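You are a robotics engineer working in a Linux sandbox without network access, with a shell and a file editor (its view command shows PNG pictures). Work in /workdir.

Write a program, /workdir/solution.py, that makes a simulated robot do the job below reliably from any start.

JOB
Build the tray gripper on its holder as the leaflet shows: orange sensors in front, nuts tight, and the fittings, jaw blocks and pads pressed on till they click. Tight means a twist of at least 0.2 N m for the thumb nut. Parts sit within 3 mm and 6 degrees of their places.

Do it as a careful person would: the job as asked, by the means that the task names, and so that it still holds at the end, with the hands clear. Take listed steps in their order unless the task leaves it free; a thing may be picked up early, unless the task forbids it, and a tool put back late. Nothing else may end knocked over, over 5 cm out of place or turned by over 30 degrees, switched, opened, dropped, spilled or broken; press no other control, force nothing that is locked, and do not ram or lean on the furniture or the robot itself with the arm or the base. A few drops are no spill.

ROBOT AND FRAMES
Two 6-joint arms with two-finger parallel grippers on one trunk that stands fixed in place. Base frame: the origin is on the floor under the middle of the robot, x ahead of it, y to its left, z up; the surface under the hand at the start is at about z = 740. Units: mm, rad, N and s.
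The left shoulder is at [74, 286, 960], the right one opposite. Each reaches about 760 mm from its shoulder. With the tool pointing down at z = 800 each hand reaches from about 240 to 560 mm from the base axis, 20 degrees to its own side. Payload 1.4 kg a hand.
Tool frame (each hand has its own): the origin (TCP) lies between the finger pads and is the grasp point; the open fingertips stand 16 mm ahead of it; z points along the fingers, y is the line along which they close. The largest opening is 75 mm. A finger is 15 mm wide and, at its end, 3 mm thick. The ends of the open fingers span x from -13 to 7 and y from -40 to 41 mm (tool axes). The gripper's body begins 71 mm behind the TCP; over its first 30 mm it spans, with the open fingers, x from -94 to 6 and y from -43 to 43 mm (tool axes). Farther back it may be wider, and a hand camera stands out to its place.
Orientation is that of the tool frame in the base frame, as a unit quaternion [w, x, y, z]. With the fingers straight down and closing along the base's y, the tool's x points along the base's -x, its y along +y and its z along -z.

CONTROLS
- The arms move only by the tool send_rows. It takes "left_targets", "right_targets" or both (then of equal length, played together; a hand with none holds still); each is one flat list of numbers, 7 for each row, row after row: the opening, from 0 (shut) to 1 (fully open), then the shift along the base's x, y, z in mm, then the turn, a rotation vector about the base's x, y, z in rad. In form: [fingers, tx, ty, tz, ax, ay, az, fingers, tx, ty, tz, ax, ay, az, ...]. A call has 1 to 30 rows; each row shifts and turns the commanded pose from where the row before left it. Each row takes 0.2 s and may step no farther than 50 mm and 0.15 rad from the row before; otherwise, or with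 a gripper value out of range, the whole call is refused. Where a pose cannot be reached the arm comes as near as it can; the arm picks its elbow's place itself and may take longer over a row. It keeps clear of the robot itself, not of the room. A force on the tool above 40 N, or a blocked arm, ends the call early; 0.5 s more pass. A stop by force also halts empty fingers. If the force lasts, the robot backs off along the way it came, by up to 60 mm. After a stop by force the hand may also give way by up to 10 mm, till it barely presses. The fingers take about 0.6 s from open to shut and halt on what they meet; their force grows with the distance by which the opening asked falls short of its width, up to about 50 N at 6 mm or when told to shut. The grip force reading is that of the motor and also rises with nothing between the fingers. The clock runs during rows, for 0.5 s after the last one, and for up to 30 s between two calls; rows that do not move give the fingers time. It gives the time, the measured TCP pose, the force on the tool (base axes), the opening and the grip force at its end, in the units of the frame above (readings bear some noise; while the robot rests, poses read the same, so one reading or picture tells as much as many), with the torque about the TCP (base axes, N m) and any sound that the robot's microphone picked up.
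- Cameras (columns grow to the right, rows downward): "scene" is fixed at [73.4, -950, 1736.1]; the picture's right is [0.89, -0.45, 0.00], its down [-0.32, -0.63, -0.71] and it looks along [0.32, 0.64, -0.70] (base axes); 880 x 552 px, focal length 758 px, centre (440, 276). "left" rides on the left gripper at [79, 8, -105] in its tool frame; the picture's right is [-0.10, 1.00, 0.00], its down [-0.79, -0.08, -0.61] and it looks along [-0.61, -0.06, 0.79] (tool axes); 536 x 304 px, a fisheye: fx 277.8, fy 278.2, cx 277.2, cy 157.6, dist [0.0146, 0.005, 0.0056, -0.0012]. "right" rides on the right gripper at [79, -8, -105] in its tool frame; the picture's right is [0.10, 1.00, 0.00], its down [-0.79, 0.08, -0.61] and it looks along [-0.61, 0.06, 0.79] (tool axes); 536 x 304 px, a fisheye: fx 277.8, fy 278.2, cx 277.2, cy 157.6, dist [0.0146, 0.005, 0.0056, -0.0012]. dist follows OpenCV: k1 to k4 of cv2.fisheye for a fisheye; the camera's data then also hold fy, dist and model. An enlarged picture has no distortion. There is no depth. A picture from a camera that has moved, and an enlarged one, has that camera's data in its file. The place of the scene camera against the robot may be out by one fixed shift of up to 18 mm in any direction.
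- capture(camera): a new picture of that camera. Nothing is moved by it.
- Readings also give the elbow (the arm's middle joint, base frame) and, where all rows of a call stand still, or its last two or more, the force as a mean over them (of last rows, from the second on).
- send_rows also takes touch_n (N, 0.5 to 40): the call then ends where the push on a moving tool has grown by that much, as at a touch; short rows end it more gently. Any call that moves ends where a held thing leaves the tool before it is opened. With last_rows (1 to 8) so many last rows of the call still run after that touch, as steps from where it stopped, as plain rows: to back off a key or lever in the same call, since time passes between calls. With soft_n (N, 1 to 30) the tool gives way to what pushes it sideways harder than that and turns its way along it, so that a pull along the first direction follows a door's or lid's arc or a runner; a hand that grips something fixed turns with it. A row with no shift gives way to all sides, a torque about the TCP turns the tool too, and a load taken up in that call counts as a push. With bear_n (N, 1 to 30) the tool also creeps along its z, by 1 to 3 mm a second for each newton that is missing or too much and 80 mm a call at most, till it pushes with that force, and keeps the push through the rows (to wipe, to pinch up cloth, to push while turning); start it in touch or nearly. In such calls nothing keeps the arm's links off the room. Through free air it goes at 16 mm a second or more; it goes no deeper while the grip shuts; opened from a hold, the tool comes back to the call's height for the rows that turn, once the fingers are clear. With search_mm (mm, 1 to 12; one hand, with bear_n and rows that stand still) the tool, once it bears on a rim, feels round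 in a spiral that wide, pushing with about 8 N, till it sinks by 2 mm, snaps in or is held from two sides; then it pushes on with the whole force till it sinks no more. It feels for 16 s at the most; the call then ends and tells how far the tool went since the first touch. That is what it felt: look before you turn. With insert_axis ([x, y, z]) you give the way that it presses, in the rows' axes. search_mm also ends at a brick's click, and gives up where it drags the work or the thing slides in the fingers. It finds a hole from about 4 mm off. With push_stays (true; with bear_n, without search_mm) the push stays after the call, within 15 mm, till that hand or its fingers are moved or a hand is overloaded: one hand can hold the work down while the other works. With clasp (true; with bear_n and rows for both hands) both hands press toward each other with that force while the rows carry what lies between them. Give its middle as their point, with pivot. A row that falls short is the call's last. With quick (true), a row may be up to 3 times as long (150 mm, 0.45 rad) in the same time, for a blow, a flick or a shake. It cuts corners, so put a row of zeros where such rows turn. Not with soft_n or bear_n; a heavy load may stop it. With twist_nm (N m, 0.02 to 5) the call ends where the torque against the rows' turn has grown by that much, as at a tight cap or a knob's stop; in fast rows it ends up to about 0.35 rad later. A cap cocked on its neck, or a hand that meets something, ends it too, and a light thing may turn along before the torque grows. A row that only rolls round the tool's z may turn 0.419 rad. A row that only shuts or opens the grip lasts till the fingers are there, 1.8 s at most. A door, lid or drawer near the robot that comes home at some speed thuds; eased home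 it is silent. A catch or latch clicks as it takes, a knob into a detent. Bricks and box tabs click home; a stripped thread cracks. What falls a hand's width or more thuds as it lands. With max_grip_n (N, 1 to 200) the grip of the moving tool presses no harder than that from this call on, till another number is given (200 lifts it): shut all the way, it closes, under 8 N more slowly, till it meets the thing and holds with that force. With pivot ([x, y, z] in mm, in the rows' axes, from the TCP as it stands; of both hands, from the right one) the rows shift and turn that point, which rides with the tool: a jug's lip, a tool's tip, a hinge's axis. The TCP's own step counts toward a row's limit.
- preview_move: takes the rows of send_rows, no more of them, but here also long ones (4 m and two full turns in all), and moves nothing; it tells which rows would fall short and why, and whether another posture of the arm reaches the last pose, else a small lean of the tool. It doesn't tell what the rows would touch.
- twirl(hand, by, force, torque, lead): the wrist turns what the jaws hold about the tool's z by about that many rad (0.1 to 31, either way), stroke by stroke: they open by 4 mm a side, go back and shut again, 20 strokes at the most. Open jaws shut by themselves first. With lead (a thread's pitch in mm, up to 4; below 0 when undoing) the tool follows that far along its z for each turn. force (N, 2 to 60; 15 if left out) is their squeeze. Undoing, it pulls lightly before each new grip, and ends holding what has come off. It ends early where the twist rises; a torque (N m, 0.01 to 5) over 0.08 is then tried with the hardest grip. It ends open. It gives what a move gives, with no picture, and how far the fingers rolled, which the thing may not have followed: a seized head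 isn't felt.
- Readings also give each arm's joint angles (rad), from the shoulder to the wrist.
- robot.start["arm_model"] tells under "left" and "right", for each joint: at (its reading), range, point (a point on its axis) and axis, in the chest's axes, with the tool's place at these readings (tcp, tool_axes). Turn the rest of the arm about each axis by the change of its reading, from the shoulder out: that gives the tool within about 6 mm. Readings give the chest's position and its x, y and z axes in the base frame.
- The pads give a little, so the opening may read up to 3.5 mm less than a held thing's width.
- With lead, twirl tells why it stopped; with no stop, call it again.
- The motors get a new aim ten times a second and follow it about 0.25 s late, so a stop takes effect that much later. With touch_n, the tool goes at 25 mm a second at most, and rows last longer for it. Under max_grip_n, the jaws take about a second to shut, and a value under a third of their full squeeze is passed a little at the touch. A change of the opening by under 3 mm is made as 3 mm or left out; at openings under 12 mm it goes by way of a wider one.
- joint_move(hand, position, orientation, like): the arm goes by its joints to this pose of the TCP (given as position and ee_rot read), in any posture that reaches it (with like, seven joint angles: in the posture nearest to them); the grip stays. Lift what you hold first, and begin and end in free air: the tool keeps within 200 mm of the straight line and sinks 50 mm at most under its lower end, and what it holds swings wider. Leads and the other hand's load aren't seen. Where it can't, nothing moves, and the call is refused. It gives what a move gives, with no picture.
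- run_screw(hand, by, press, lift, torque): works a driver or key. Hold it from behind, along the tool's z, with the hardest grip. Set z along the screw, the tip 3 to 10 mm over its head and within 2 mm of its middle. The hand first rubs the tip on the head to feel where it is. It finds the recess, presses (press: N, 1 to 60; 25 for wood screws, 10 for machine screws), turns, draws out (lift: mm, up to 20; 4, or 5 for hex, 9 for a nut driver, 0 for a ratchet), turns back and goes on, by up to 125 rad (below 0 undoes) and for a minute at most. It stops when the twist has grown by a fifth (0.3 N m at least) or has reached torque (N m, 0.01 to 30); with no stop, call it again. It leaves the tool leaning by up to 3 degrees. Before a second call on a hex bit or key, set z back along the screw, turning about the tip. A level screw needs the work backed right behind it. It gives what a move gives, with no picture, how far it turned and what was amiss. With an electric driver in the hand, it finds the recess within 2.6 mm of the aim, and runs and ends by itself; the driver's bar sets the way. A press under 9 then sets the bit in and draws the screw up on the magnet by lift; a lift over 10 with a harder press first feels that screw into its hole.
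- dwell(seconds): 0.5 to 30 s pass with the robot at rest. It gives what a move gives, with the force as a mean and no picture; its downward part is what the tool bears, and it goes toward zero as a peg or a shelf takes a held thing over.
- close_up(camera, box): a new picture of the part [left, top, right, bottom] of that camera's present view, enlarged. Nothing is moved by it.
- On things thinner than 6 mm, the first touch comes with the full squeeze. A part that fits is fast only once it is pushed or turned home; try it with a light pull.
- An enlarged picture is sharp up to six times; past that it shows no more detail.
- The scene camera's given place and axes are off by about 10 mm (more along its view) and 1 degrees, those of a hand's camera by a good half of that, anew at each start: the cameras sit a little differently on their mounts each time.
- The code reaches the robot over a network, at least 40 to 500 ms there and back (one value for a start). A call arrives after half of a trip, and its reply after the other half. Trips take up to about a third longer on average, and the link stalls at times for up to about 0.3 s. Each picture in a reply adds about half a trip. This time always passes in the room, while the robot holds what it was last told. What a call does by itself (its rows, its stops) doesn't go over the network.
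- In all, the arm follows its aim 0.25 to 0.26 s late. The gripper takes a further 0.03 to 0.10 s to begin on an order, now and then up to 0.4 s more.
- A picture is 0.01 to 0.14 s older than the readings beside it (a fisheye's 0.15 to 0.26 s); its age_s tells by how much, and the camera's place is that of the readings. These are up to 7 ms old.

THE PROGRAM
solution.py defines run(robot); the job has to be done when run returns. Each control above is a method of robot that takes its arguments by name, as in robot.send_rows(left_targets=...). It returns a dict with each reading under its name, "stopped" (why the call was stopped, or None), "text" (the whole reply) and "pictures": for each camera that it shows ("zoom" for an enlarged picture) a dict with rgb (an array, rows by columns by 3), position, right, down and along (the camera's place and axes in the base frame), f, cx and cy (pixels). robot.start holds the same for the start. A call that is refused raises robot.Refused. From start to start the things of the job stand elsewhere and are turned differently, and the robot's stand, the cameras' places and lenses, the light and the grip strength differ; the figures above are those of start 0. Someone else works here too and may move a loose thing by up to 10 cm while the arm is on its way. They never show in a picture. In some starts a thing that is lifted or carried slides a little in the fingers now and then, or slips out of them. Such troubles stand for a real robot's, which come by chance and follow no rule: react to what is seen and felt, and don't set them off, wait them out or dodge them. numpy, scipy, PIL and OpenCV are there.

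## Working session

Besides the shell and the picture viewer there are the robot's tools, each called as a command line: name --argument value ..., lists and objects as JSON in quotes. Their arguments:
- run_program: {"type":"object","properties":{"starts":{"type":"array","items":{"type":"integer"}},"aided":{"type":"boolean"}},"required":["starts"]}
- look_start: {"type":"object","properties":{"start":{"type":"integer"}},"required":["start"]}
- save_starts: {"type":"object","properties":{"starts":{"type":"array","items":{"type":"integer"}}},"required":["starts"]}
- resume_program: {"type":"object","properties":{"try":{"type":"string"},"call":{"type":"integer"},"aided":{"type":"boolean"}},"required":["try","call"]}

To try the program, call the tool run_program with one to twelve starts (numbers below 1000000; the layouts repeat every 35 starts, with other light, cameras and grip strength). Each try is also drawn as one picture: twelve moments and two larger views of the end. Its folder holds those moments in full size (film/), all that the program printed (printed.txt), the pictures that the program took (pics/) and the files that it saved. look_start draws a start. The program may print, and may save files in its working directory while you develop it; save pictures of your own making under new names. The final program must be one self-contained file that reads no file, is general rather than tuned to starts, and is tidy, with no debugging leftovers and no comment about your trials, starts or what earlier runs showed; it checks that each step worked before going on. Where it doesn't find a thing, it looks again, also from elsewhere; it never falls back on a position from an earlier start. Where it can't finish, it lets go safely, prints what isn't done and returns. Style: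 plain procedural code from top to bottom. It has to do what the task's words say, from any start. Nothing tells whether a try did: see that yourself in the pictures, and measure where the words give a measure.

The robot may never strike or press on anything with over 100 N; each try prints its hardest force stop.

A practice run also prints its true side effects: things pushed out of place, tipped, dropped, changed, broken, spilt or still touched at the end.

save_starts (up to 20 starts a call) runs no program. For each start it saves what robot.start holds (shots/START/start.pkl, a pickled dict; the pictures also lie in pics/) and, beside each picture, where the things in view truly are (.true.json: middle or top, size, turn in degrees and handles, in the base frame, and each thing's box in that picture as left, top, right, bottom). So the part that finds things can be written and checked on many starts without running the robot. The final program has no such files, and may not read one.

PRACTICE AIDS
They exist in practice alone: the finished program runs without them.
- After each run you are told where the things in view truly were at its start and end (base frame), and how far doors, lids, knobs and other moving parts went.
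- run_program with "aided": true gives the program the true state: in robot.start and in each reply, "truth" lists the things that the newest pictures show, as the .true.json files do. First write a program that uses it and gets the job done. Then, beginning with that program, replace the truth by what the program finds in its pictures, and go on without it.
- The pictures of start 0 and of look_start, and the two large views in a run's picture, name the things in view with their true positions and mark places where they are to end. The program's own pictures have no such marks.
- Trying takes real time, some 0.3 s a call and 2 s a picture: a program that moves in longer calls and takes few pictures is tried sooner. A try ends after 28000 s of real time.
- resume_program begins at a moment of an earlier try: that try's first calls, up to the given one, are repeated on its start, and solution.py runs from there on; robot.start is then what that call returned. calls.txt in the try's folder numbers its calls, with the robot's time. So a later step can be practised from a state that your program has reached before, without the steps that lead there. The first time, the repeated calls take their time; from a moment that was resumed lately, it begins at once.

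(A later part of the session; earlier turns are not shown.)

```bash
cd /workdir; cat src/80_work.py
```

```text
# ---------------------------------------------------------------------------------- taking and leaving parts

def still_there(pic, thing):
    """Takes in a close look at a part that is about to be gripped; looks for it anew if it is in view and not as thought."""
    doubts = [play(thing, (4, 4, 1), 4) if thing["on"] is None else play(thing, 1, 1.5)]
    doubts += [play(thing, 3, 10)] * (thing["last"] is not None)
    if observe(pic, thing, doubts, pic["arm"], .5 if thing["on"] else max(.6 - 2 * world["lenience"], .5)):
        return True
    if len(in_view(pic, SHAPES[thing["kind"]], relation(thing, pic["arm"]["camera"])[0], bodies(but=[thing]))[0]) < 20:
        return True
    thing["misses"] += 1
    if thing["on"] is None or thing["misses"] > 2:
        before = pose(thing)
        forget(thing)
        recognise(pic, [thing["kind"]])
        if not thing["known"]:
            find_fallen(pic, thing, [before])
    return False


def hold(arm, thing, leg):
    """Takes in that the fingers have shut on a part, which centres it and squares it to their faces."""
    attach(thing, arm, leg["spin"])
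    A = adjoint(leg["grip"])
    loosen(thing, A @ spread(np.zeros(3), (.25, 2, .25), (2.5, .6, 2.5)) @ A.T)
    B = adjoint(inverse(leg["grip"]))
    correct_relation(thing, arm, inverse(leg["grip"]), B.T @ np.diag([0, .15 ** -2, 0, (.3 * DEG) ** -2, 0, (.3 * DEG) ** -2]) @ B)
    arm.update(holds=thing, width=leg["width"])
    loosen(thing, play(thing, 8 * length(leg["skew"]), length(leg["skew"]) / 2 / DEG))


def back_off(arm):
    glide(arm, pose(arm) @ shift(-BACK_OFF * Z), rest=2)


def take(thing, leg):
    """Grips a part as planned and lifts it free. Tells whether the hand holds it."""
    arm, opening = leg["arm"], opening_for(leg["width"], leg["skew"])
    planned = pose(thing) @ leg["spin"] @ leg["grip"]
    if not travel(arm, planned @ shift(-BACK_OFF * Z), opening):
        return False
    pic = look_at(arm, np.vstack([corners_of(thing), pose(arm)[:3, 3]]), [thing])
    if not still_there(pic, thing) or thing["on"] is None and turn_over(pic, thing):
        return False
    tool = pose(thing) @ leg["spin"] @ leg["grip"]
    if length(tool[:3, 3] - planned[:3, 3]) > 2.5:
        if not np.isfinite(tool_costs(arm["name"], tool[None], opening, way_out_of(thing), bodies(but=[thing]), leg["slack"] + .5)[0]):
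            return False
        glide(arm, tool @ shift(-.8 * BACK_OFF * Z))
    if (glide(arm, tool @ shift(-2 * Z), 10)["stopped"]
            or not still_there(look_at(arm, np.vstack([corners_of(thing), pose(arm)[:3, 3]]), [thing]), thing)):
        back_off(arm)
        return False
    creep(arm, pose(thing) @ leg["spin"] @ leg["grip"], .8)
    if corners_of(thing)[:, 2].max() < TABLE + 9:
        push(arm, -5 * Z, 3, 1.5)
    way_out = way_out_of(thing)
    set_jaws(arm, 0)
    if not -4.5 < arm["gap"] - leg["width"] < 1.5 + 25 * length(leg["skew"]):
        set_jaws(arm, opening)
        back_off(arm)
        return False
    hold(arm, thing, leg)
    glide(arm, shift(way_out) @ pose(arm), 10, rest=0)
    check_load(arm, pose(arm)[:3, 3], arm)
    return arm["holds"] is thing


def let_go(arm, on=None):
    """Opens the fingers, and backs off the part that they held."""
    thing, arm["holds"] = arm["holds"], None
    attach(thing, on)
    set_jaws(arm, opening_for(arm["width"]))
    back_off(arm)


def nudge(thing):
    """Pushes a part that cannot be gripped to a better place, where it then has to be found. Tells whether there is a way to try."""
    choice, before = plan_nudge(thing, 1) or plan_nudge(thing, 2), middle(thing)
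    if choice is None:
        return False
    arm, tool, way, place = choice
    if travel(arm, shift(15 * Z) @ tool, 0) and still_there(look_at(arm, np.vstack([corners_of(thing), pose(arm)[:3, 3]]), [thing]), thing):
        tool = shift(middle(thing) - before) @ tool
        creep(arm, shift(4 * Z) @ tool, 1.)
        if corners_of(thing)[:, 2].max() < TABLE + 15 and push(arm, -14 * Z, 3, 2):
            send(arm, [shift(3 * Z) @ arm["read"]])
        else:
            creep(arm, tool, 1.)
        push(arm, way, 14, 5)
        glide(arm, shift(15 * Z - 4 * unit(way)) @ pose(arm))
        forget(thing)
        thing["last"] = place
    return True


def tool_for(arm, T):
    """The tool frames that bring the held part to T."""
    return T @ inverse(relation(arm["holds"], arm)[0])


def leaving_costs(arm, places, way_out):
    """What it costs to leave the held part, as it now sits in the fingers, at these frames."""
    return tool_costs(arm["name"], tool_for(arm, places), opening_for(arm["width"]), way_out, bodies(but=[arm["holds"]]), 1.7)


def slips(arm):
    """The covariances of a short slide of the held part between the fingers, and of a long one downward."""
    A, down = adjoint(inverse(relation(arm["holds"], arm)[0])), np.r_[pose(arm)[2, :3] * [1, 0, 1], 0, 0, 0]
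    short = spread(np.zeros(3), (2.5, .1, 2.5), (.3, 6, .3))
    return [A @ covariance @ A.T for covariance in (short, 2 * short + 100 * np.outer(down, down))]


def check_load(arm, points, viewer, trusted=False):
    """Lets an arm's camera look at the held part and at these points near it. Tells whether the part showed."""
    thing, eye = arm["holds"], pose(viewer["camera"])[:3, 3]
    if thing is None or viewer is not arm and hidden(eye, corners_of(thing), bodies([thing]) + [(hand_shape(arm["gap"]), pose(arm))]).mean() > .8:
        return False
    pic = look_at(viewer, np.vstack([corners_of(thing), corners_of(thing) - 10 * Z, points]), least=70 if viewer is arm else 45)
    loosen(thing, slips(arm)[0] / 150)
    return observe(pic, thing, [] if trusted else slips(arm), None if viewer is arm else arm)


def set_down(arm, target):
    """Sets the held part down on the table at that frame. Tells whether it did."""
    thing = arm["holds"]
    if not (travel(arm, tool_for(arm, shift(30 * Z) @ target)) or arm["holds"] and travel(arm, tool_for(arm, shift(20 * Z) @ target))):
        return False
    check_load(arm, target[:3, 3], arm)
    if arm["holds"] is None or not np.isfinite(leaving_costs(arm, target[None], 20 * Z)[0]):
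        return False
    glide(arm, tool_for(arm, shift(4 * Z) @ target), 10, rest=0)
    if arm["holds"]:
        push(arm, -9 * Z, 4, 2.5)
    if arm["holds"] is None:
        return False
    let_go(arm)
    put(thing, None, resting(thing["kind"], target, *middle(thing)[:2]), np.eye(6))
    put(thing, None, pose(thing), play(thing, (2, 2, .3), (.3, .3, 2)))
    return True


def put_away(arm):
    """Sets the held part down wherever it can; if need be in any attitude, and from a little above. A plate goes back
    into its stand if it can. Tells whether the hand is empty."""
    thing = arm["holds"]
    for _, slot in KIT["stand"] if thing["kind"] == "plate" else ():
        step = {"kind": "plate", "under": "stand", "on": things("stand")[0], "seat": slot}
        if arm["holds"] and all(t is thing or length((pose(t) - seat_of(step))[:3, 3]) > 20 for t in things("plate")):
            install(arm, step)
    if arm["holds"] is None:
        return True
    kind, spots = thing["kind"], free_spots(thing)
    ways = LAYOVERS[kind] + [(rest, 12) for rest in KINDS[kind]["rests"]]
    ways += [(about(Y, tilt * DEG) @ relation(thing, arm)[0], 20) for tilt in (175, 155)]
    places = np.array([resting(kind, about(Z, yaw * DEG) @ rest, *spot) for rest, _ in ways for spot in spots for yaw in range(0, 360, 30)])
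    spins = spins_of(kind)[::2 if KINDS[kind]["sides"] > 2 else 1]
    prices = np.repeat([price for _, price in ways], len(places) // len(ways) * len(spins)) + 0.
    places = (places[:, None] @ spins).reshape(-1, 4, 4)
    for height in (0, 0, 0, 6, 6, 14):
        costs = leaving_costs(arm, shift(height * Z) @ places, 30 * Z) + prices
        best = costs.argmin()
        if np.isfinite(costs[best]) and set_down(arm, shift(height * Z) @ places[best]) or arm["holds"] is None:
            break
        prices += 4 * (length(places[:, :2, 3] - places[best, :2, 3]) < 60)
    return arm["holds"] is None


# ---------------------------------------------------------------------------------- putting parts in

def mouth_of(step):
    """Points round the place at which a part enters its seat."""
    return apply(seat_of(step), np.array([[-12, -12, 0], [12, 12, 0]]) + KINDS[step["kind"]]["travel"] * Z)


def allow_for_lean(step):
    """A plate is loose in its slot, so it may have tilted since it was last seen."""
    if step["under"] == "plate":
        loosen(step["on"], spread(np.zeros(3), 0, (1.2, 0, 0)))


def look_at_mouth(arm, step):
    """Lets both cameras look at the part that an arm holds and at its seat. Tells whether the part showed."""
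    points = mouth_of(step)
    if step["under"] == "plate":
        points = np.vstack([points, apply(seat_of(step), [[-32, 0, -35], [32, 0, -35]])])
    allow_for_lean(step)
    seen = check_load(arm, points, arm)
    return check_load(arm, points, other_arm(arm), seen and SHAPES[step["kind"]]["radius"] < 35) or seen


def height_over(step, thing):
    """How far a part still has to go into its seat."""
    return (inverse(seat_of(step)) @ pose(thing))[2, 3]


def in_line(step, thing, within=5.):
    """Whether a part is on its seat's axis, to within so many mm and degrees."""
    T = inverse(seat_of(step)) @ pose(thing)
    return length(T[:2, 3]) < within and T[2, 2] > np.cos(1.3 * within * DEG)


def clicked(step):
    return step["kind"] in CLICKING and world["clicks"] > step["clicks"]


def can_leave(arm, step, spin, beyond=12.):
    """Whether the hand has room to put the part in as it now holds it, from that far before the seat."""
    return arm["holds"] is not None and np.isfinite(leaving_costs(arm, (seat_of(step) @ spin)[None], way_to(step, beyond))[0])


def bring(arm, step):
    """Takes the held part before its seat and looks at both. Gives the spin that it is to go in with, or None."""
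    spins = spins_of(step["kind"], True)
    for _ in range(2):
        if arm["holds"] is None:
            return None
        turned = angle_between(pose(arm["holds"]), seat_of(step) @ spins)
        costs = leaving_costs(arm, seat_of(step) @ spins, way_to(step)) + .3 * turned
        if not np.isfinite(costs.min()):
            return None
        spin = spins[costs.argmin()]
        heights = (44, 37, 26, 19)[2 * (step["kind"] != "plate"):]
        beyond = next((b for b in heights if can_leave(arm, step, spin, b)), 12)
        if not travel(arm, tool_for(arm, shift(way_to(step, beyond)) @ seat_of(step) @ spin)):
            return None
        if look_at_mouth(arm, step) and can_leave(arm, step, spin):
            return spin
    return None


def aim(arm, step, spin):
    """Sets the held part close before the mouth of its seat, and takes its bearings there. Tells whether it got there."""
    thing, depth = arm["holds"], KINDS[step["kind"]]["travel"]
    for _ in range(3):
        height = height_over(step, thing)
        if height < depth + 1.5:
            glide(arm, shift(way_to(step, 3.5 - height)) @ pose(arm))
        else:
            if not in_line(step, thing, 2.5):
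                glide(arm, tool_for(arm, seat_of(step) @ shift(max(height + 2, depth + 6) * Z) @ spin))
            if arm["holds"]:
                glide(arm, tool_for(arm, shift(way_to(step, 3.5)) @ seat_of(step) @ spin), touch_n=8)
        look_at_mouth(arm, step)
        if not can_leave(arm, step, spin):
            return False
        if height_over(step, thing) < depth + 8 and in_line(step, thing):
            return True
    return False


def push_in(arm, step, force):
    """Pushes the held part along its seat's axis. Gives how far it still has to go."""
    thing = arm["holds"]
    if thing is None:
        return np.inf
    push(arm, -seat_of(step)[:3, 2] * (height_over(step, thing) + 4 + 1.2 * force), force, 3 if force < 10 else 4.5)
    shake(arm, 0, force / 20)
    return height_over(step, thing)


def lean_in(arm, step, force, ahead=0., wiggle=0.):
    """Presses the held part along its seat's axis. Gives how far it still has to go."""
    if arm["holds"]:
        lean(arm, -force * seat_of(step)[:3, 2], pose(arm["holds"])[:3, 3], ahead, wiggle)
    return height_over(step, arm["holds"]) if arm["holds"] else np.inf


def find_mouth(arm, step, spin):
    """Tries the held part at the mouth of its seat and then round it, with a new look each time, till it goes in.
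    Tells whether it is in the mouth or on its rim."""
    depth, around = KINDS[step["kind"]]["travel"], about(Z, (np.arange(3) + world["random"].random()) * 2 * np.pi / 3)[:, :3, 0]
    for aside in [0 * X, 0 * X, *(around * ((2.4, 1.2, 0) if step["kind"] == "pad" else 1.7))]:
        if arm["holds"] is None or not aim(arm, step, spin):
            return False
        creep(arm, tool_for(arm, seat_of(step) @ shift(aside + (depth + 2) * Z) @ spin), .6, relation(arm["holds"], arm)[0][:3, 3])
        sunk = depth - lean_in(arm, step, 6, 4, 4)
        if sunk > 3.2 or sunk > 1.2 and depth - lean_in(arm, step, 6, 2, 3) > 3.8:
            break
    return arm["holds"] is not None


def slide_in(arm, step):
    """Slides the held part into its seat as far as it goes lightly, and eases it where it sticks; not by feeling round
    inside a jaw, which would lever that off. Tells whether it got there, or near enough to be pressed home."""
    thing, depth, stalls = arm["holds"], KINDS[step["kind"]]["travel"], 0
    height, deep_enough = push_in(arm, step, 6), KINDS[step["kind"]].get("resists", 0) + 1.8
    while arm["holds"] and height > deep_enough and stalls < 3 and in_line(step, thing, 7) and not clicked(step):
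        if stalls == 1 and (step["under"] != "jaw" or height > depth - 4):
            send(arm, rest=2, bear_n=9, search_mm=8, insert_axis=(-seat_of(step)[:3, 2]).tolist())
        else:
            lean_in(arm, step, 10 + 2 * stalls, wiggle=3)
        before, height = height, push_in(arm, step, 6)
        if height > max(before - 2, deep_enough):
            look_at_mouth(arm, step)
            height, stalls = height_over(step, thing), stalls + 1
    near_enough = max(deep_enough, min(depth / 2.5, 10))
    return arm["holds"] is not None and (height <= near_enough and in_line(step, thing, 7) or clicked(step))


def look_at_seat(arm, thing, step, views=0, edges=.5):
    """Looks at a part that is on its seat. With views, it uses both cameras, and if need be so many more places.
    Tells whether the part showed."""
    doubts = [spread(np.zeros(3), (.35, .35, high), 3) for high in (4, KINDS[step["kind"]]["travel"] / 2)]
    doubts, been, seen = [without_spin(step["kind"], doubt) for doubt in doubts], [pose(arm["camera"])[:3, 3]], False
    allow_for_lean(step)
    for i in range(2 + views):
        if viewer := (arm, other_arm(arm))[i] if i < 2 else go_and_see(corners_of(thing), been, [thing]):
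            pic = look_at(viewer, corners_of(thing), [thing], 45 if viewer["parked"] or i else 70)
            seen |= observe(pic, thing, doubts[:1 + (i > 1)], viewer, edges)
        if seen and (i or not views):
            break
    return seen and height_over(step, thing) > -3


def find_on_seat(arm, thing, step, spin=np.eye(4), edges=.5):
    """Looks how a part that was let go sits on its seat, and forgets its place if it is not there. Tells whether it is."""
    depth = np.clip(height_over(step, thing), 0, KINDS[step["kind"]].get("thread", 0))
    sigma = spread(np.zeros(3), (.25, .25, .5), KINDS[step["kind"]].get("play", (1, 1, .6)))
    put(thing, step["on"], step["seat"] @ shift(depth * Z) @ spin, without_spin(step["kind"], sigma))
    if not (look_at_seat(arm, thing, step, 3, edges) or clicked(step)):
        forget(thing)
    elif step["kind"] != "nut":
        attach(thing, step["on"], inverse(spin))
    return thing["known"]


def nut_strokes(thing, step):
    """The best arm to turn a nut with, and the tool's frames in the seat's from the start to the end of a stroke."""
    grips, costs = grips_of("nut"), station_costs(thing, seat_of(step), 8 * Z, True)
    totals = np.cumsum([np.roll(costs, k, axis=-1) for k in range(14)], axis=0)
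    counts = np.arange(14)[:, None, None, None]
    costs = totals / (counts + 1) + grips["costs"][:, None] + 35 / (counts + 1e-3)
    count, hand, grip, first = np.unravel_index(costs[2:].argmin(), costs[2:].shape)
    if not np.isfinite(costs[2:].min()):
        return None, None
    angles = (first - np.linspace(0, count + 2, 2 * count + 5)) * 15 * DEG
    return world[HANDS[hand]], about(Z, angles) @ grips["frames"][grip]


def nut_readings(arm, step, tools, height):
    return [reading_for(arm, seat_of(step) @ shift(height * Z) @ T) for T in tools]


def run_down(arm, step, tools, height, press):
    """Turns a nut down by quick strokes, by up to two turns and not all the way."""
    gain = (len(tools) - 1) * 7.5 / 360 * PITCH
    tools = tools[np.linspace(0, len(tools) - 1, (len(tools) + 1) // 3 + 1).round().astype(int)]
    for _ in range(int(np.clip(height - .4, gain, 2.2 * PITCH) / gain + 1e-6)):
        turning = [arm["read"]] + nut_readings(arm, step, tools[1:], height - press)
        height -= gain
        back = nut_readings(arm, step, tools[-2::-1], height)
        if send(arm, turning + turning[-1:] * 2 + back, shut=range(len(turning) + 1), quick=True)["stopped"]:
            set_jaws(arm, 75 * arm["opening"])
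            break


def twist_home(arm, step, tools, height):
    """Turns a nut on by slow strokes. Tells whether it resisted twice in a row."""
    opening, stops = arm["opening"] * 75, 0
    for _ in range(int(100 / len(tools)) + 2):
        set_jaws(arm, 0)
        stopped = send(arm, nut_readings(arm, step, tools[1::1], height), twist_nm=.3 + .1 * (stops > 0))["stopped"]
        stops = stops + 1 if stopped and "torque" in stopped else 0
        set_jaws(arm, opening)
        here = np.argmin([miss(arm, seat_of(step) @ T)[1] for T in tools])
        height = max(height - here * 7.5 / 360 * PITCH, 0)
        send(arm, nut_readings(arm, step, [*tools[here:0:-2], tools[0]], height), quick=True)
        if stops == 2:
            return True
    return False


def tighten(thing, step):
    """Screws down a nut that is on its stud. Tells whether it is tight."""
    arm, tools = nut_strokes(thing, step)
    if arm is None or not travel(arm, seat_of(step) @ shift(height_over(step, thing) * Z) @ tools[0] @ shift(-BACK_OFF * Z), 39):
        return False
    before, tight = np.inf, False
    for _ in range(10):
        loosen(thing, spread(np.zeros(3), (.1, .1, 1), (.2, .2, 15)))
        if not look_at_seat(arm, thing, step):
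            break
        height = height_over(step, thing)
        if tight and height < .7:
            back_off(arm)
            return True
        creep(arm, seat_of(step) @ shift(height * Z) @ tools[0], 1.5)
        if miss(arm, seat_of(step) @ shift(height * Z) @ tools[0])[0] > 4:
            break
        if height > 1:
            run_down(arm, step, tools, height, 2 * (height > 4 and not .3 < before - height < 4))
        tight, before = height <= 1 and twist_home(arm, step, tools, height), height
    back_off(arm)
    return False


def press_on_top(thing, step, forces):
    """Presses on a part that is on its seat with the shut fingertips, ever harder till it clicks."""
    axis, top = seat_of(step)[:3, 2], SHAPES[step["kind"]]["high"][2]
    tools = fingertip_frames((top + 4) * Z)
    costs = np.array([tool_costs(hand, pose(thing) @ tools, 0., 12 * axis, bodies(but=[thing]), 1) + 6 * (1 + tools[:, 2, 2]) for hand in HANDS])
    hand, best = np.unravel_index(costs.argmin(), costs.shape)
    arm = world[HANDS[hand]]
    if not np.isfinite(costs.min()) or not travel(arm, shift(12 * axis) @ pose(thing) @ tools[best], 0):
        return
    observe(look_at(arm, corners_of(thing), [thing]), thing)
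    creep(arm, pose(thing) @ tools[best], 1.)
    push(arm, -(height_over(step, thing) + 12) * axis, 5)
    for force in forces:
        if not clicked(step):
            lean(arm, -force * axis, apply(pose(thing), top * Z))
    glide(arm, shift(25 * axis) @ pose(thing) @ tools[best], rest=2)
    find_on_seat(arm, thing, step)


def straighten(pad, step):
    """Pinches a pad that is on its plate, where it should be, till the plate stands upright in its slot."""
    arm, grip = step["grip"]
    for _ in range(3 if pad["known"] else 0):
        upright, opening = pose(things("holder")[0]) @ step["place"], opening_for(arm["width"]) + 6
        if abs((inverse(upright) @ pose(pad))[1, 3]) < 1.4 or not travel(arm, upright @ grip @ shift(-BACK_OFF * Z), opening):
            return
        if not glide(arm, upright @ grip @ shift(-2 * Z), touch_n=8)["stopped"]:
            observe(look_at(arm, corners_of(pad), [pad]), pad)
            look_at(other_arm(arm), np.vstack([corners_of(pad), corners_of(step["on"])]))
            aside = (inverse(pose(things("holder")[0]) @ step["place"]) @ pose(pad))[1, 3]
            creep(arm, shift(-aside * upright[:3, 1]) @ pose(pad) @ grip, .4)
            set_jaws(arm, 0)
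            set_jaws(arm, opening)
        back_off(arm)
        look_at_seat(arm, pad, step, 1)


def install(arm, step):
    """Puts the held part into its seat and lets go. Tells whether it is there."""
    thing, grip = arm["holds"], inverse(relation(arm["holds"], arm)[0])
    tip = inverse(grip)[:3, 3]
    step.update(clicks=world["clicks"], grip=(arm, grip))
    for _ in range(3):
        spin = bring(arm, step)
        if spin is None:
            break
        step["grip"] = arm, spin @ inverse(relation(thing, arm)[0])
        if find_mouth(arm, step, spin) and slide_in(arm, step):
            for force in PRESSES if step["kind"] in CLICKING else ():
                if not clicked(step):
                    lean_in(arm, step, force)
            if arm["holds"]:
                let_go(arm, step["on"])
                return find_on_seat(arm, thing, step, spin)
        if arm["holds"]:
            glide(arm, shift(way_to(step, max(14 - height_over(step, thing), 5 - KINDS[step["kind"]]["travel"]))) @ pose(arm), 8)
    if arm["holds"] or length(apply(pose(arm), tip) - mouth_of(step).mean(0)) > 20 + KINDS[step["kind"]]["travel"]:
        return False
    set_jaws(arm, opening_for(arm["width"]))
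    back_off(arm)
    put(thing, step["on"], step["seat"] @ shift(KINDS[step["kind"]].get("thread", 0) * Z), np.eye(6))
    return find_on_seat(arm, thing, step, edges=.65)


def make_fast(thing, step):
    """Tightens a nut, or presses on a part that is not yet home. Tells whether all is well with the part."""
    if step["kind"] == "nut":
        return tighten(thing, step) or thing["known"] and tighten(thing, step)
    for tries in range(3):
        if clicked(step) if step["kind"] in CLICKING else thing["known"] and height_over(step, thing) < 2.1:
            return True
        if tries < 2 and thing["known"] and height_over(step, thing) < KINDS[step["kind"]]["travel"] - 2:
            press_on_top(thing, step, PRESSES[1:] if step["kind"] in CLICKING else PRESSES[:1])
    return False
```

```bash
cd /workdir; cat src/90_run.py; cat src/25_parts.py
```

```text
# ---------------------------------------------------------------------------------- the job

def begin(robot):
    """Sets up the estimate from the first readings and pictures."""
    world.clear()
    world.update(robot=robot, x=np.zeros(0), P=np.zeros((0, 0)), random=np.random.default_rng(0), pictures=0, clicks=0, thuds=0,
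                 grips={}, lenience=0., green=np.zeros(len(TABLE_GRID)),
                 unseen=np.where((np.abs(TABLE_GRID[:, 1]) < 520) & (TABLE_GRID[:, 0] < 740), 1, .1))
    world.update({hand: new_arm(hand) for hand in HANDS})
    note(robot.start)
    for hand in HANDS:
        arm, data = world[hand], robot.start["pictures"][hand]
        arm.update(camera=new_thing("camera"), lens=lens_of(data), green=table_colour(data["rgb"]))
        put(arm["camera"], arm, inverse(arm["read"]) @ camera_frame(data), spread(np.zeros(3), (4, 4, 8), .65))
    world["things"] = [new_thing(kind) for kind in FIXTURES + tuple(step[0] for step in STEPS)]
    world["steps"] = [{"kind": kind, "place": place, "under": under, "part": None} for kind, place, under in STEPS]
    for hand in HANDS:
        pic = read_picture(world[hand], robot.start["pictures"][hand])
        observe_fingers(pic)
        take_bearings(pic)
        recognise(pic, FIXTURES)
        note_table(pic)


def take_a_leg(step, thing, leg):
    """Takes a part to its seat, or a leg of its way there. Tells whether that went as planned."""
    if not take(thing, leg):
        return False
    if not leg["final"]:
        return set_down(leg["arm"], leg["target"])
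    if install(leg["arm"], step) and make_fast(thing, step):
        step["part"], thing["done"] = thing, True
        if step["kind"] == "pad":
            straighten(thing, step)
    return thing["done"]


def fit_part(step):
    """Brings a part to its seat, and tries again in other ways after a mishap. Tells whether it sits there."""
    kind, grips = step["kind"], grips_of(step["kind"])
    shunned, mishaps, world["lenience"] = np.zeros((2, len(grips["frames"]))), 0, 0.
    for _ in range(24):
        seek([kind], 40)
        choice = next_leg(step, shunned)
        loose = [t for t in candidates(kind) if t["on"] is None]
        if choice is None and not loose:
            return False
        if choice is None or mishaps >= 3 and choice[0]["on"] is None:
            mishaps = 0
            if not nudge(choice[0] if choice else loose[0]):
                forget(choice[0] if choice else loose[0])
            continue
        thing, leg = choice
        worked = take_a_leg(step, thing, leg)
        if step["part"] or leg["arm"]["holds"] and not put_away(leg["arm"]):
            break
        if not worked:
            mishaps += leg["slack"] > 0
            world["lenience"] = min(world["lenience"] + .015, .1)
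            shunned[HANDS.index(leg["arm"]["name"])] += 1.5 * (grips["frames"][:, :3, 2] @ leg["grip"][:3, 2] > .97)
    return step["part"] is not None


def make_way():
    """Moves the loose parts that the growing assembly would hem in."""
    for thing in loose_things():
        for _ in range(3):
            leg = way_aside(thing) if thing["known"] else None
            if leg is None or take(thing, leg) and set_down(leg["arm"], leg["target"]):
                break
            empty_hands()
            seek([thing["kind"]], 20)


def clicks_missing():
    return world["clicks"] < sum(step["kind"] in CLICKING for step in world["steps"] if step["part"])


def review():
    """Looks whether the parts that sit loosely are still home. The step of one that is not has to be done again.
    If a part was heard to pop off, presses on the pads, and through them on the jaws."""
    for step in world["steps"]:
        thing, arm = step["part"], world["left" if step["place"][1, 3] > 0 else "right"]
        if thing and thing["known"] and step["kind"] == "pad" and clicks_missing():
            step["clicks"] = world["clicks"]
            press_on_top(thing, step, PRESSES[1:])
            straighten(thing, step)
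        if thing and step["kind"] in ("buffer", "sensor", "pin"):
            if not arm["parked"]:
                travel(arm, None)
            if not (look_at_seat(arm, thing, step, 3) and make_fast(thing, step)):
                forget(thing)
                step["part"], thing["done"] = None, False


def build():
    """Goes through the leaflet's steps for as long as they succeed. Reviews the work after a thud, and at the end."""
    survey()
    for _ in range(len(STEPS) + 6 if len(things("holder", *KIT)) > len(KIT) else 0):
        step, thuds = next((s for s in world["steps"] if s["part"] is None), None), world["thuds"]
        if step is None:
            return
        below = [s for s in world["steps"] if s["kind"] == step["under"]]
        under = min(below, key=lambda s: length(s["place"][:3, 3] - step["place"][:3, 3]), default=None)
        step["on"] = under["part"] if under else things("holder")[0]
        step["seat"] = inverse(under["place"]) @ step["place"] if under else step["place"]
        if step["kind"] == "head":
            make_way()
        if not fit_part(step):
            return
        if world["thuds"] > thuds or all(s["part"] for s in world["steps"]):
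            review()


def empty_hands():
    for hand in HANDS:
        if world[hand]["holds"]:
            put_away(world[hand])


def finish():
    """Puts down whatever is still held, takes the hands clear and says what is not done."""
    empty_hands()
    for arm in (world[hand] for hand in HANDS):
        if not arm["parked"] and not travel(arm, None):
            back_off(arm)
    undone = [step["kind"] for step in world["steps"] if step["part"] is None]
    print("Not in place: " + ", ".join(undone) if undone else "The tray gripper is built.")


def run(robot):
    begin(robot)
    for _ in range(3):
        try:
            empty_hands()
            build()
            break
        except (robot.Refused, ValueError, RuntimeError) as trouble:
            print("Interrupted:", trouble)
    finish()


# ---------------------------------------------------------------------------------- parts
# Every part goes in along its own -z. Per kind: how it can rest on the table, the colour that
# gives it away, its mass in kg, how many equal sides it has about z, how far it slides home,
# and where it is pinched: (point, closing axis, width, half sizes of the pinched face, cost).

def tipped(*degrees):
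    return [about(Y, angle * DEG) for angle in degrees]


def rolled(*degrees):
    return [about(X, angle * DEG) for angle in degrees]


def level_pin(centre, side):
    """The frame of a lock pin whose knob starts at centre and points to that side."""
    return shift(centre) @ about(X, -side * np.pi / 2) @ shift(-25 * Z)


def end_to_end(size, half):
    return (0, 0, size / 2), Z, size, (half, half, 0), 6


ROUND = 24
KINDS = {
    "holder": dict(rests=tipped(0), colour=YELLOW),
    "rack": dict(rests=tipped(0), colour=ORANGE),
    "block": dict(rests=tipped(0), colour=RED),
    "leaflet": dict(rests=tipped(0), colour=LIGHT),
    "stand": dict(rests=tipped(0), colour=LIGHT),
    "head": dict(rests=tipped(0, 90, -90, 180) + rolled(90), colour=LIGHT, mass=.7, sides=1, travel=45.5,
                 pinches=[((0, y, 20), X, 52, (0, 40, 11), abs(y) / 12) for y in (0, -45, 45)]
                 + [((0, y, 16), Z, 32, (24, 14, 0), 3) for y in (-52, 52)]),
    "adapter": dict(rests=tipped(0), colour=DARK, mass=.15, sides=1, travel=55.5,
                    pinches=[((0, y, 6), X, 52, (0, 25, 4), abs(y) / 20) for y in (0, -30, 30)]
                    + [((0, y, 4), X, 52, (0, 8, 4), 4) for y in (0, -46, 46)] + [((0, y, 5), Z, 10, (20, 7, 0), 6) for y in (-47, 47)]),
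    "jaw": dict(rests=rolled(0, 90) + tipped(90), colour=BLUE, mass=.15, sides=2, travel=9, resists=4,
                pinches=[((x, 0, z), Y, 24, (14, 0, 12), abs(x) / 15) for x, z in ((0, 20), (-44, 16), (44, 16))]
                + [((x, 0, 16), Z, 32, (12, 11, 0), 1 + abs(x) / 15) for x in (0, -46, 46)]),
    "nut": dict(rests=tipped(0, 180, 90, 46), colour=YELLOW, mass=.03, sides=12, travel=13.5, resists=6, thread=6, play=(1, 1, 8),
                pinches=[((0, 0, 10), Y, 25.1, (3, 0, 5), 0), end_to_end(15, 7)]),
    "pad": dict(rests=rolled(0, 90) + tipped(90), colour=LIGHT, mass=.02, sides=2, travel=10, resists=4,
                pinches=[((x, 0, 11), Y, 16, (12, 0, 7), abs(x) / 10) for x in (0, -24, 24)]
                + [((x, 0, 9.4), Z, 18.6, (12, 7, 0), 2) for x in (0, -24, 24)]),
    "buffer": dict(rests=tipped(0, 90, 75, 180), colour=DARK, mass=.01, sides=ROUND, travel=13,
                   pinches=[((0, 0, 22.5), Y, 16, (0, 0, 7), 0), ((0, 0, 6), Y, 8, (0, 0, 5), 8), end_to_end(33, 2.5)]),
    "sensor": dict(rests=tipped(92, 76, 0, 180), colour=ORANGE, mass=.02, sides=ROUND, travel=13,
                   pinches=[((0, 0, z), Y, 13, (0, 0, 9), (z - 29) / 30) for z in (29, 37)]
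                   + [((0, 0, 6), Y, 8, (0, 0, 5), 8), end_to_end(47.3, 2.5)]),
    "fitting": dict(rests=tipped(90, 75, 0, 180), colour=BLUE, mass=.02, sides=ROUND, travel=12, resists=5,
                    pinches=[((0, 0, 28), Y, 14.9, (0, 0, 5.5), 0), ((0, 0, 6), Y, 8, (0, 0, 4.5), 8), end_to_end(34.3, 2.5)]),
    "pin": dict(rests=tipped(90, 80, 180), colour=RED, mass=.01, sides=ROUND, travel=25,
                pinches=[((0, 0, 33), Y, 14, (0, 0, 6.5), 0), ((0, 0, 12), Y, 5, (0, 0, 9), 8), end_to_end(41, 1.5)]),
    "plate": dict(rests=rolled(90), colour=LIGHT, mass=.07, sides=2, travel=20, play=(1.6, .5, .4),
                  pinches=[((x, 0, 97), Y, 4, (14, 0, 11), abs(x) / 20) for x in (0, -18, 18)]
                  + [((x, 0, z), Y, 4, (3, 0, 12), 6) for x in (-27.6, 27.6) for z in (14, 55)] + [((0, 0, 13), Y, 4, (14, 0, 11), 6)]
                  + [((0, 0, z), X, 64, (0, 2, 20), 2) for z in (25, 60, 88)]
                  + [((x, 0, z), X, width, (0, 2, 12), 3 + abs(x) / 8) for x, width in ((0, 9.9), (-27.6, 8.8), (27.6, 8.8)) for z in (50, 66)]),
    "dowel": dict(rests=tipped(0, 90), colour=GREY, mass=.01, sides=ROUND, travel=12,
                  pinches=[((0, 0, 24), Y, 8, (0, 0, 5.5), 0), end_to_end(30.6, 2.5)]),
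}

# How a part may be set down on its way, and what the risk of that costs.
LAYOVERS = {kind: list(zip(rests, prices)) for kind, rests, prices in (
    ("head", tipped(0, 90, -90) + rolled(90), (0, 3, 3, 6)), ("adapter", tipped(0), (0,)),
    ("jaw", rolled(0, 90) + tipped(90), (0, 0, 3)), ("pad", rolled(0, 90) + tipped(90), (0, 0, 5)),
    ("nut", tipped(0, 90, 102), (0, 6, 8)), ("plate", rolled(90), (6,)), ("dowel", tipped(0, 90), (1, 6)),
    ("buffer", tipped(0, 90, 110), (1, 4, 9)), ("sensor", tipped(92), (3,)),
    ("fitting", tipped(90, 110), (3, 9)), ("pin", tipped(90, 110), (2, 9)))}

# What the fixtures hold at first, in their own frames.
KIT = {
    "rack": [(kind, shift((x, y, z))) for kind, y, z in (("sensor", -24, 5), ("fitting", 24, 6)) for x in (-24, 24)],
    "stand": [("plate", shift((0, y, 4))) for y in (-22, 22)],
    "block": [("pin", level_pin((0, 30.8 * side, 23.7), side)) for side in (-1, 1)],
}
FIXTURES = ("holder", "rack", "block", "leaflet", "stand")
FILLED = {kind: shape(SHAPES[kind], *(moved(SHAPES[part], T) for part, T in KIT[kind])) for kind in KIT}

# The leaflet's steps: each part with its seat in the holder's frame (x to the back, y to the left),
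# and the kind of thing that it sits on.
STEPS = (
    [("dowel", shift((15, y, 28)), "holder") for y in (-13, 13)]
    + [("adapter", shift((0, 0, 40)), "holder"), ("head", shift((0, 0, 50)), "holder")]
    + [("nut", shift((0, y, 82)), "holder") for y in (-42, 42)]
    + [("fitting", shift((-6, y, 70)), "head") for y in (-14, 14)]
    + [("jaw", shift((0, y, 82)), "head") for y in (-75, 75)]
    + [("buffer", shift((47, y, 101)), "jaw") for y in (-75, 75)]
    + [("sensor", shift((-47, y, 101)), "jaw") for y in (-75, 75)]
    + [("plate", shift((0, y, 94)), "jaw") for y in (-75, 75)]
    + [("pin", level_pin((0, 87 * side, 104), side), "jaw") for side in (-1, 1)]
    + [("pad", shift((0, y, 194)), "plate") for y in (-75, 75)])

CLICKING = ("fitting", "jaw", "pad")
PRESSES = (15, 21, 27, 33)  # the forces by which they are pressed on, one after the other
PITCH = 1.  # of the studs' thread

# Half turns after which a part looks much the same.
FLIPS = {"head": (Z,), "adapter": (X, Y, Z), "jaw": (X,), "pad": (X,), "plate": (X,)}


def half_turn(kind, axis):
    return shift(SHAPES[kind]["middle"]) @ about(axis, np.pi) @ shift(-SHAPES[kind]["middle"])


def resting(kind, R, x=0., y=0.):
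    """The frame of a thing that lies on the table, turned by R, with its middle over x, y."""
    body = SHAPES[kind]
    middle = R[:3, :3] @ (body["middle"] * (kind not in FIXTURES))
    lowest = 0 if kind in FIXTURES else (body["corners"] @ R[2, :3]).min()
    return frame(R[:3, :3], (x - middle[0], y - middle[1], TABLE - lowest))
```

```bash
cd /workdir; python3 dev/sm.py 027_start54/ | sed 's/ sk0,0//g; s/GO_AND_SEE/G/g; s/ !check_load(c[0-9]*)//g' | cut -c1-300; echo; python3 dev/sm.py 027_start53/ | sed 's/ sk0,0//g; s/GO_AND_SEE/G/g; s/ !check_load(c[0-9]*)//g' | cut -c1-300
```

```text
== 027_start54
survey 100.6 p 26 
dowel c38 p26: [l t18s0>t18s0] L7.63 p0.04 @[0.1 0. 0.2] y-0.0 t0.6  49s
dowel c64 p35: [r t45s0>t45s0] L13.2 L7.96 p1.1 @[0.2 0.1 0.4] y-0.0 t1.1  78s
adapter c96 p46: NONE NUDGE FORGET(adapter c106) G FOUND NONE NUDGE FORGET(adapter c119) G FOUND [r t45s0>t45s0 LAY] [l t-9s0>t-9s0] L49.5 p39.3 L38.8 p39.2 FEEL p-0.0 @[0.3 0. 0.3] y-0.0 t0.3  182s
head c171 p67: [l t-9s0>t-9s0] L35.9 p-0.9 @[0.5 -0.4 -0. ] y-0.0 t0.3  78s
nut c197 p76: [l t18s0>t18s0] L6.25 p5.89 @[0.3 0.1 6.2] y-35.8 t0.3 STOP(c242 row 13: the force on the tool passed its limit at 40 N (the) STOP(c258 row 4: the force on the tool passed its limit at 41 N (the r) !tighten(c259)  337s
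nut c277 p93: [l t18s0>t18s0] L6.88 p6.2 @[0.1 -0.1 6.4] y-55.8 t0.1  210s
fitting c333 p107: [l t27s0>t27s0] L6.09 p1.52 L0.55 L-0.0 <snap> L-2.2 @[0. -0.1 -0.1] y-0.0 t0.2  88s
fitting c363 p116: [l t27s0>t27s0] L6.24 p1.02 L0.15 L0.01 <snap> L-1.5 @[0. -0. -0.] y0.0 t0.3  111s
jaw c393 p125: [l t45s0>t45s0] L2.63 p0.64 L-0.0 <snap> L-2.1 @[0.1 -0.1 0.2] y0.4 t0.4  100s
jaw c420 p134: [l t54s0>t54s0] L6.6 L2.89 p0.35 L0.46 L-0.7 L-1.5 STOP(c450 row 8: the force on the tool passed its limit at 45 N (the) L-2.5 @[-0.1 0.1 1. ] y-0.2 t0.7 PRESS_ON_TOP <snap> @[0. -0. 0.] y-1.4 t0.2  175s
buffer c467 p146: [l t36s0>t36s0] L9.03 p1.36 @[0. -0.1 0.1] y0.0 t0.3  64s
buffer c491 p155: [l t54s0>t54s0] L8.05 p0.18 @[0.1 0.2 0.2] y-0.0 t0.6  64s
sensor c516 p164: [r t27s0>t27s0] L11.1 L1.2 p0.21 @[0.1 0.1 -0.1] y0.0 t0.2  73s
sensor c543 p173: [l t27s0>t27s0] L9.33 p0.95 @[-0. 0. 0.1] y0.0 t0.5  65s
plate c570 p182: [r t54s1>t54s0] L15.3 p-0.1 @[0.2 0.1 -0.4] y0.1 t1.2  65s
plate c594 p191: [l t54s2>t54s0] L17.6 L14.5 p-0.4 @[-0.1 -0. -0.3] y0.0 t1.3  93s
pin c621 p200: [r t-41s30>t-64s60] L20.0 p0.59 @[0. -0. -0.2] y-0.0 t2.4  67s
pin c645 p208: [l t53s30>t60s45] L17.0 p1.0 @[0. 0.1 0.2] y0.0 t1.3  81s
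pad c670 p215: [r t45s0>t45s1] L2.13 p2.07 L1.3 <snap> L-1.4 @[0. -0.1 -0.8] y-0.6 t1.1  141s
pad c731 p236: [r t27s0>t27s0 LAY] [l t27s0>t27s1] L11.2 L3.21 p2.05 L0.59 <snap> L-1.3 @[0.1 -0. 0.3] y-0.1 t0.7  185s
 !review(c818) missing [] 2436.4s

== 027_start53
survey 98.7 p 27 
dowel c39 p27: [l t9s0>t9s0] L9.1 L3.4 p0.41 @[0. -0.1 0.1] y0.0 t0.4  61s
dowel c65 p36: [r t36s0>t36s0] L5.52 p-0.1 @[0. 0. 0.4] y-0.0 t0.2  64s
adapter c92 p45: [l t0s0>t0s0] L51.5 p0.32 @[-0.4 -0. -0.1] y-0.1 t0.4  58s
head c117 p54: [l t0s0>t0s0] L39.4 p-0.1 @[-0.3 0.2 -0. ] y-0.1 t0.3  67s
nut c141 p63: [l t9s0>t9s0] L6.26 p6.23 @[-0. -0.2 6.2] y-82.4 t0.5  174s
nut c193 p77: [l t9s0>t9s0] L13.0 L8.75 p6.89 @[0. -0.2 6.2] y-29.7 t0.4  249s
fitting c257 p93: [l t9s0>t9s0] L7.82 p1.18 L1.3 L0.07 <snap> L-1.5 @[-0. 0. 0.1] y0.0 t0.2  120s
fitting c287 p102: [l t18s0>t18s0] L6.67 p1.32 L1.1 L0.6 <snap> L-1.0 @[-0. -0. 0.] y-0.0 t0.3  89s
jaw c317 p111: [l t36s0>t-54s0 LAY] [l t-27s0>t63s0] L3.8 p0.61 L-1.1 L-3.2 L-5.3 L-7.3 @[-0. 0. -1.8] y-0.3 t0.5 PRESS_ON_TOP G G G !look_at_seat(c389) FORGET(jaw c389) @[-434.6 -149.6 -789.6] y-0.1 t0.1 NOTSEEN !make_fast(c389) G FOUND [l t-27s0>t63s0 LAY] [l t-54s0>t36s0] L5.38 p0.79 L-0.3 <snap>
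jaw c438 p145: [l t36s0>t-54s0 LAY] [l t-27s0>t63s0] L6.33 L5.07 p0.08 L-0.9 L-1.9 L-4.8 L-7.0 @[-0. -0. 1.2] y0.5 t0.5 PRESS_ON_TOP G G G !look_at_seat(c509) FORGET(jaw c509) @[-433.7 -150.3 -789.8] y-0.1 t0.1 NOTSEEN !make_fast(c509) G FALLEN [l t-34s1>t63s0 LAY] [l t-54s0>t36s0] L4.7 p0.89 L0.48 
buffer c560 p180: [l t18s0>t18s0] L5.71 p0.19 @[-0. 0. 0.1] y0.0 t0.2  55s
buffer c585 p189: [r t54s0>t54s0] L9.38 p-1.1 @[0.2 0.1 0.1] y-0.0 t0.8  65s
sensor c612 p198: [l t18s0>t18s0] L8.43 p0.31 @[-0.2 0.1 -0. ] y0.0 t0.6  60s
sensor c637 p207: [l t18s0>t18s0] L7.95 p0.44 @[-0.1 -0.1 0.1] y-0.0 t0.4  63s
plate c661 p216: [l t36s1>t36s0] L12.6 p-0.1 @[-0. -0.1 -0.1] y0.1 t0.1  65s
plate c685 p225: [l t36s2>t36s0] L16.0 p0.09 @[-0.1 0. -0.3] y0.1 t1.7  59s
pin c709 p234: [r t-40s30>t-63s60] L24.1 L19.5 p9.88 L7.74 p8.33 L6.95 p8.55 L4.31 p6.29 @[-0. 0. 4.9] y0.0 t3.3 PRESS_ON_TOP @[0.1 -0.1 0.3] y0.0 t1.3  149s
pin c762 p249: [l t46s0>t60s45] L18.0 p1.43 @[0.1 0. 0.2] y-0.0 t1.1  77s
pad c786 p256: [r t36s0>t36s0] L1.85 p2.04 L0.52 <snap> L-1.3 @[0.1 -0.1 -2.7] y1.0 t0.9  78s
pad c815 p265: [r t27s0>t27s0 LAY] [l t9s0>t9s2] L6.46 p0.91 L0.12 L-0.3 <snap> L-2.3 @[0.1 0. -0.3] y-0.1 t0.7  148s
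 !review(c876) missing [] 2734.2s
```

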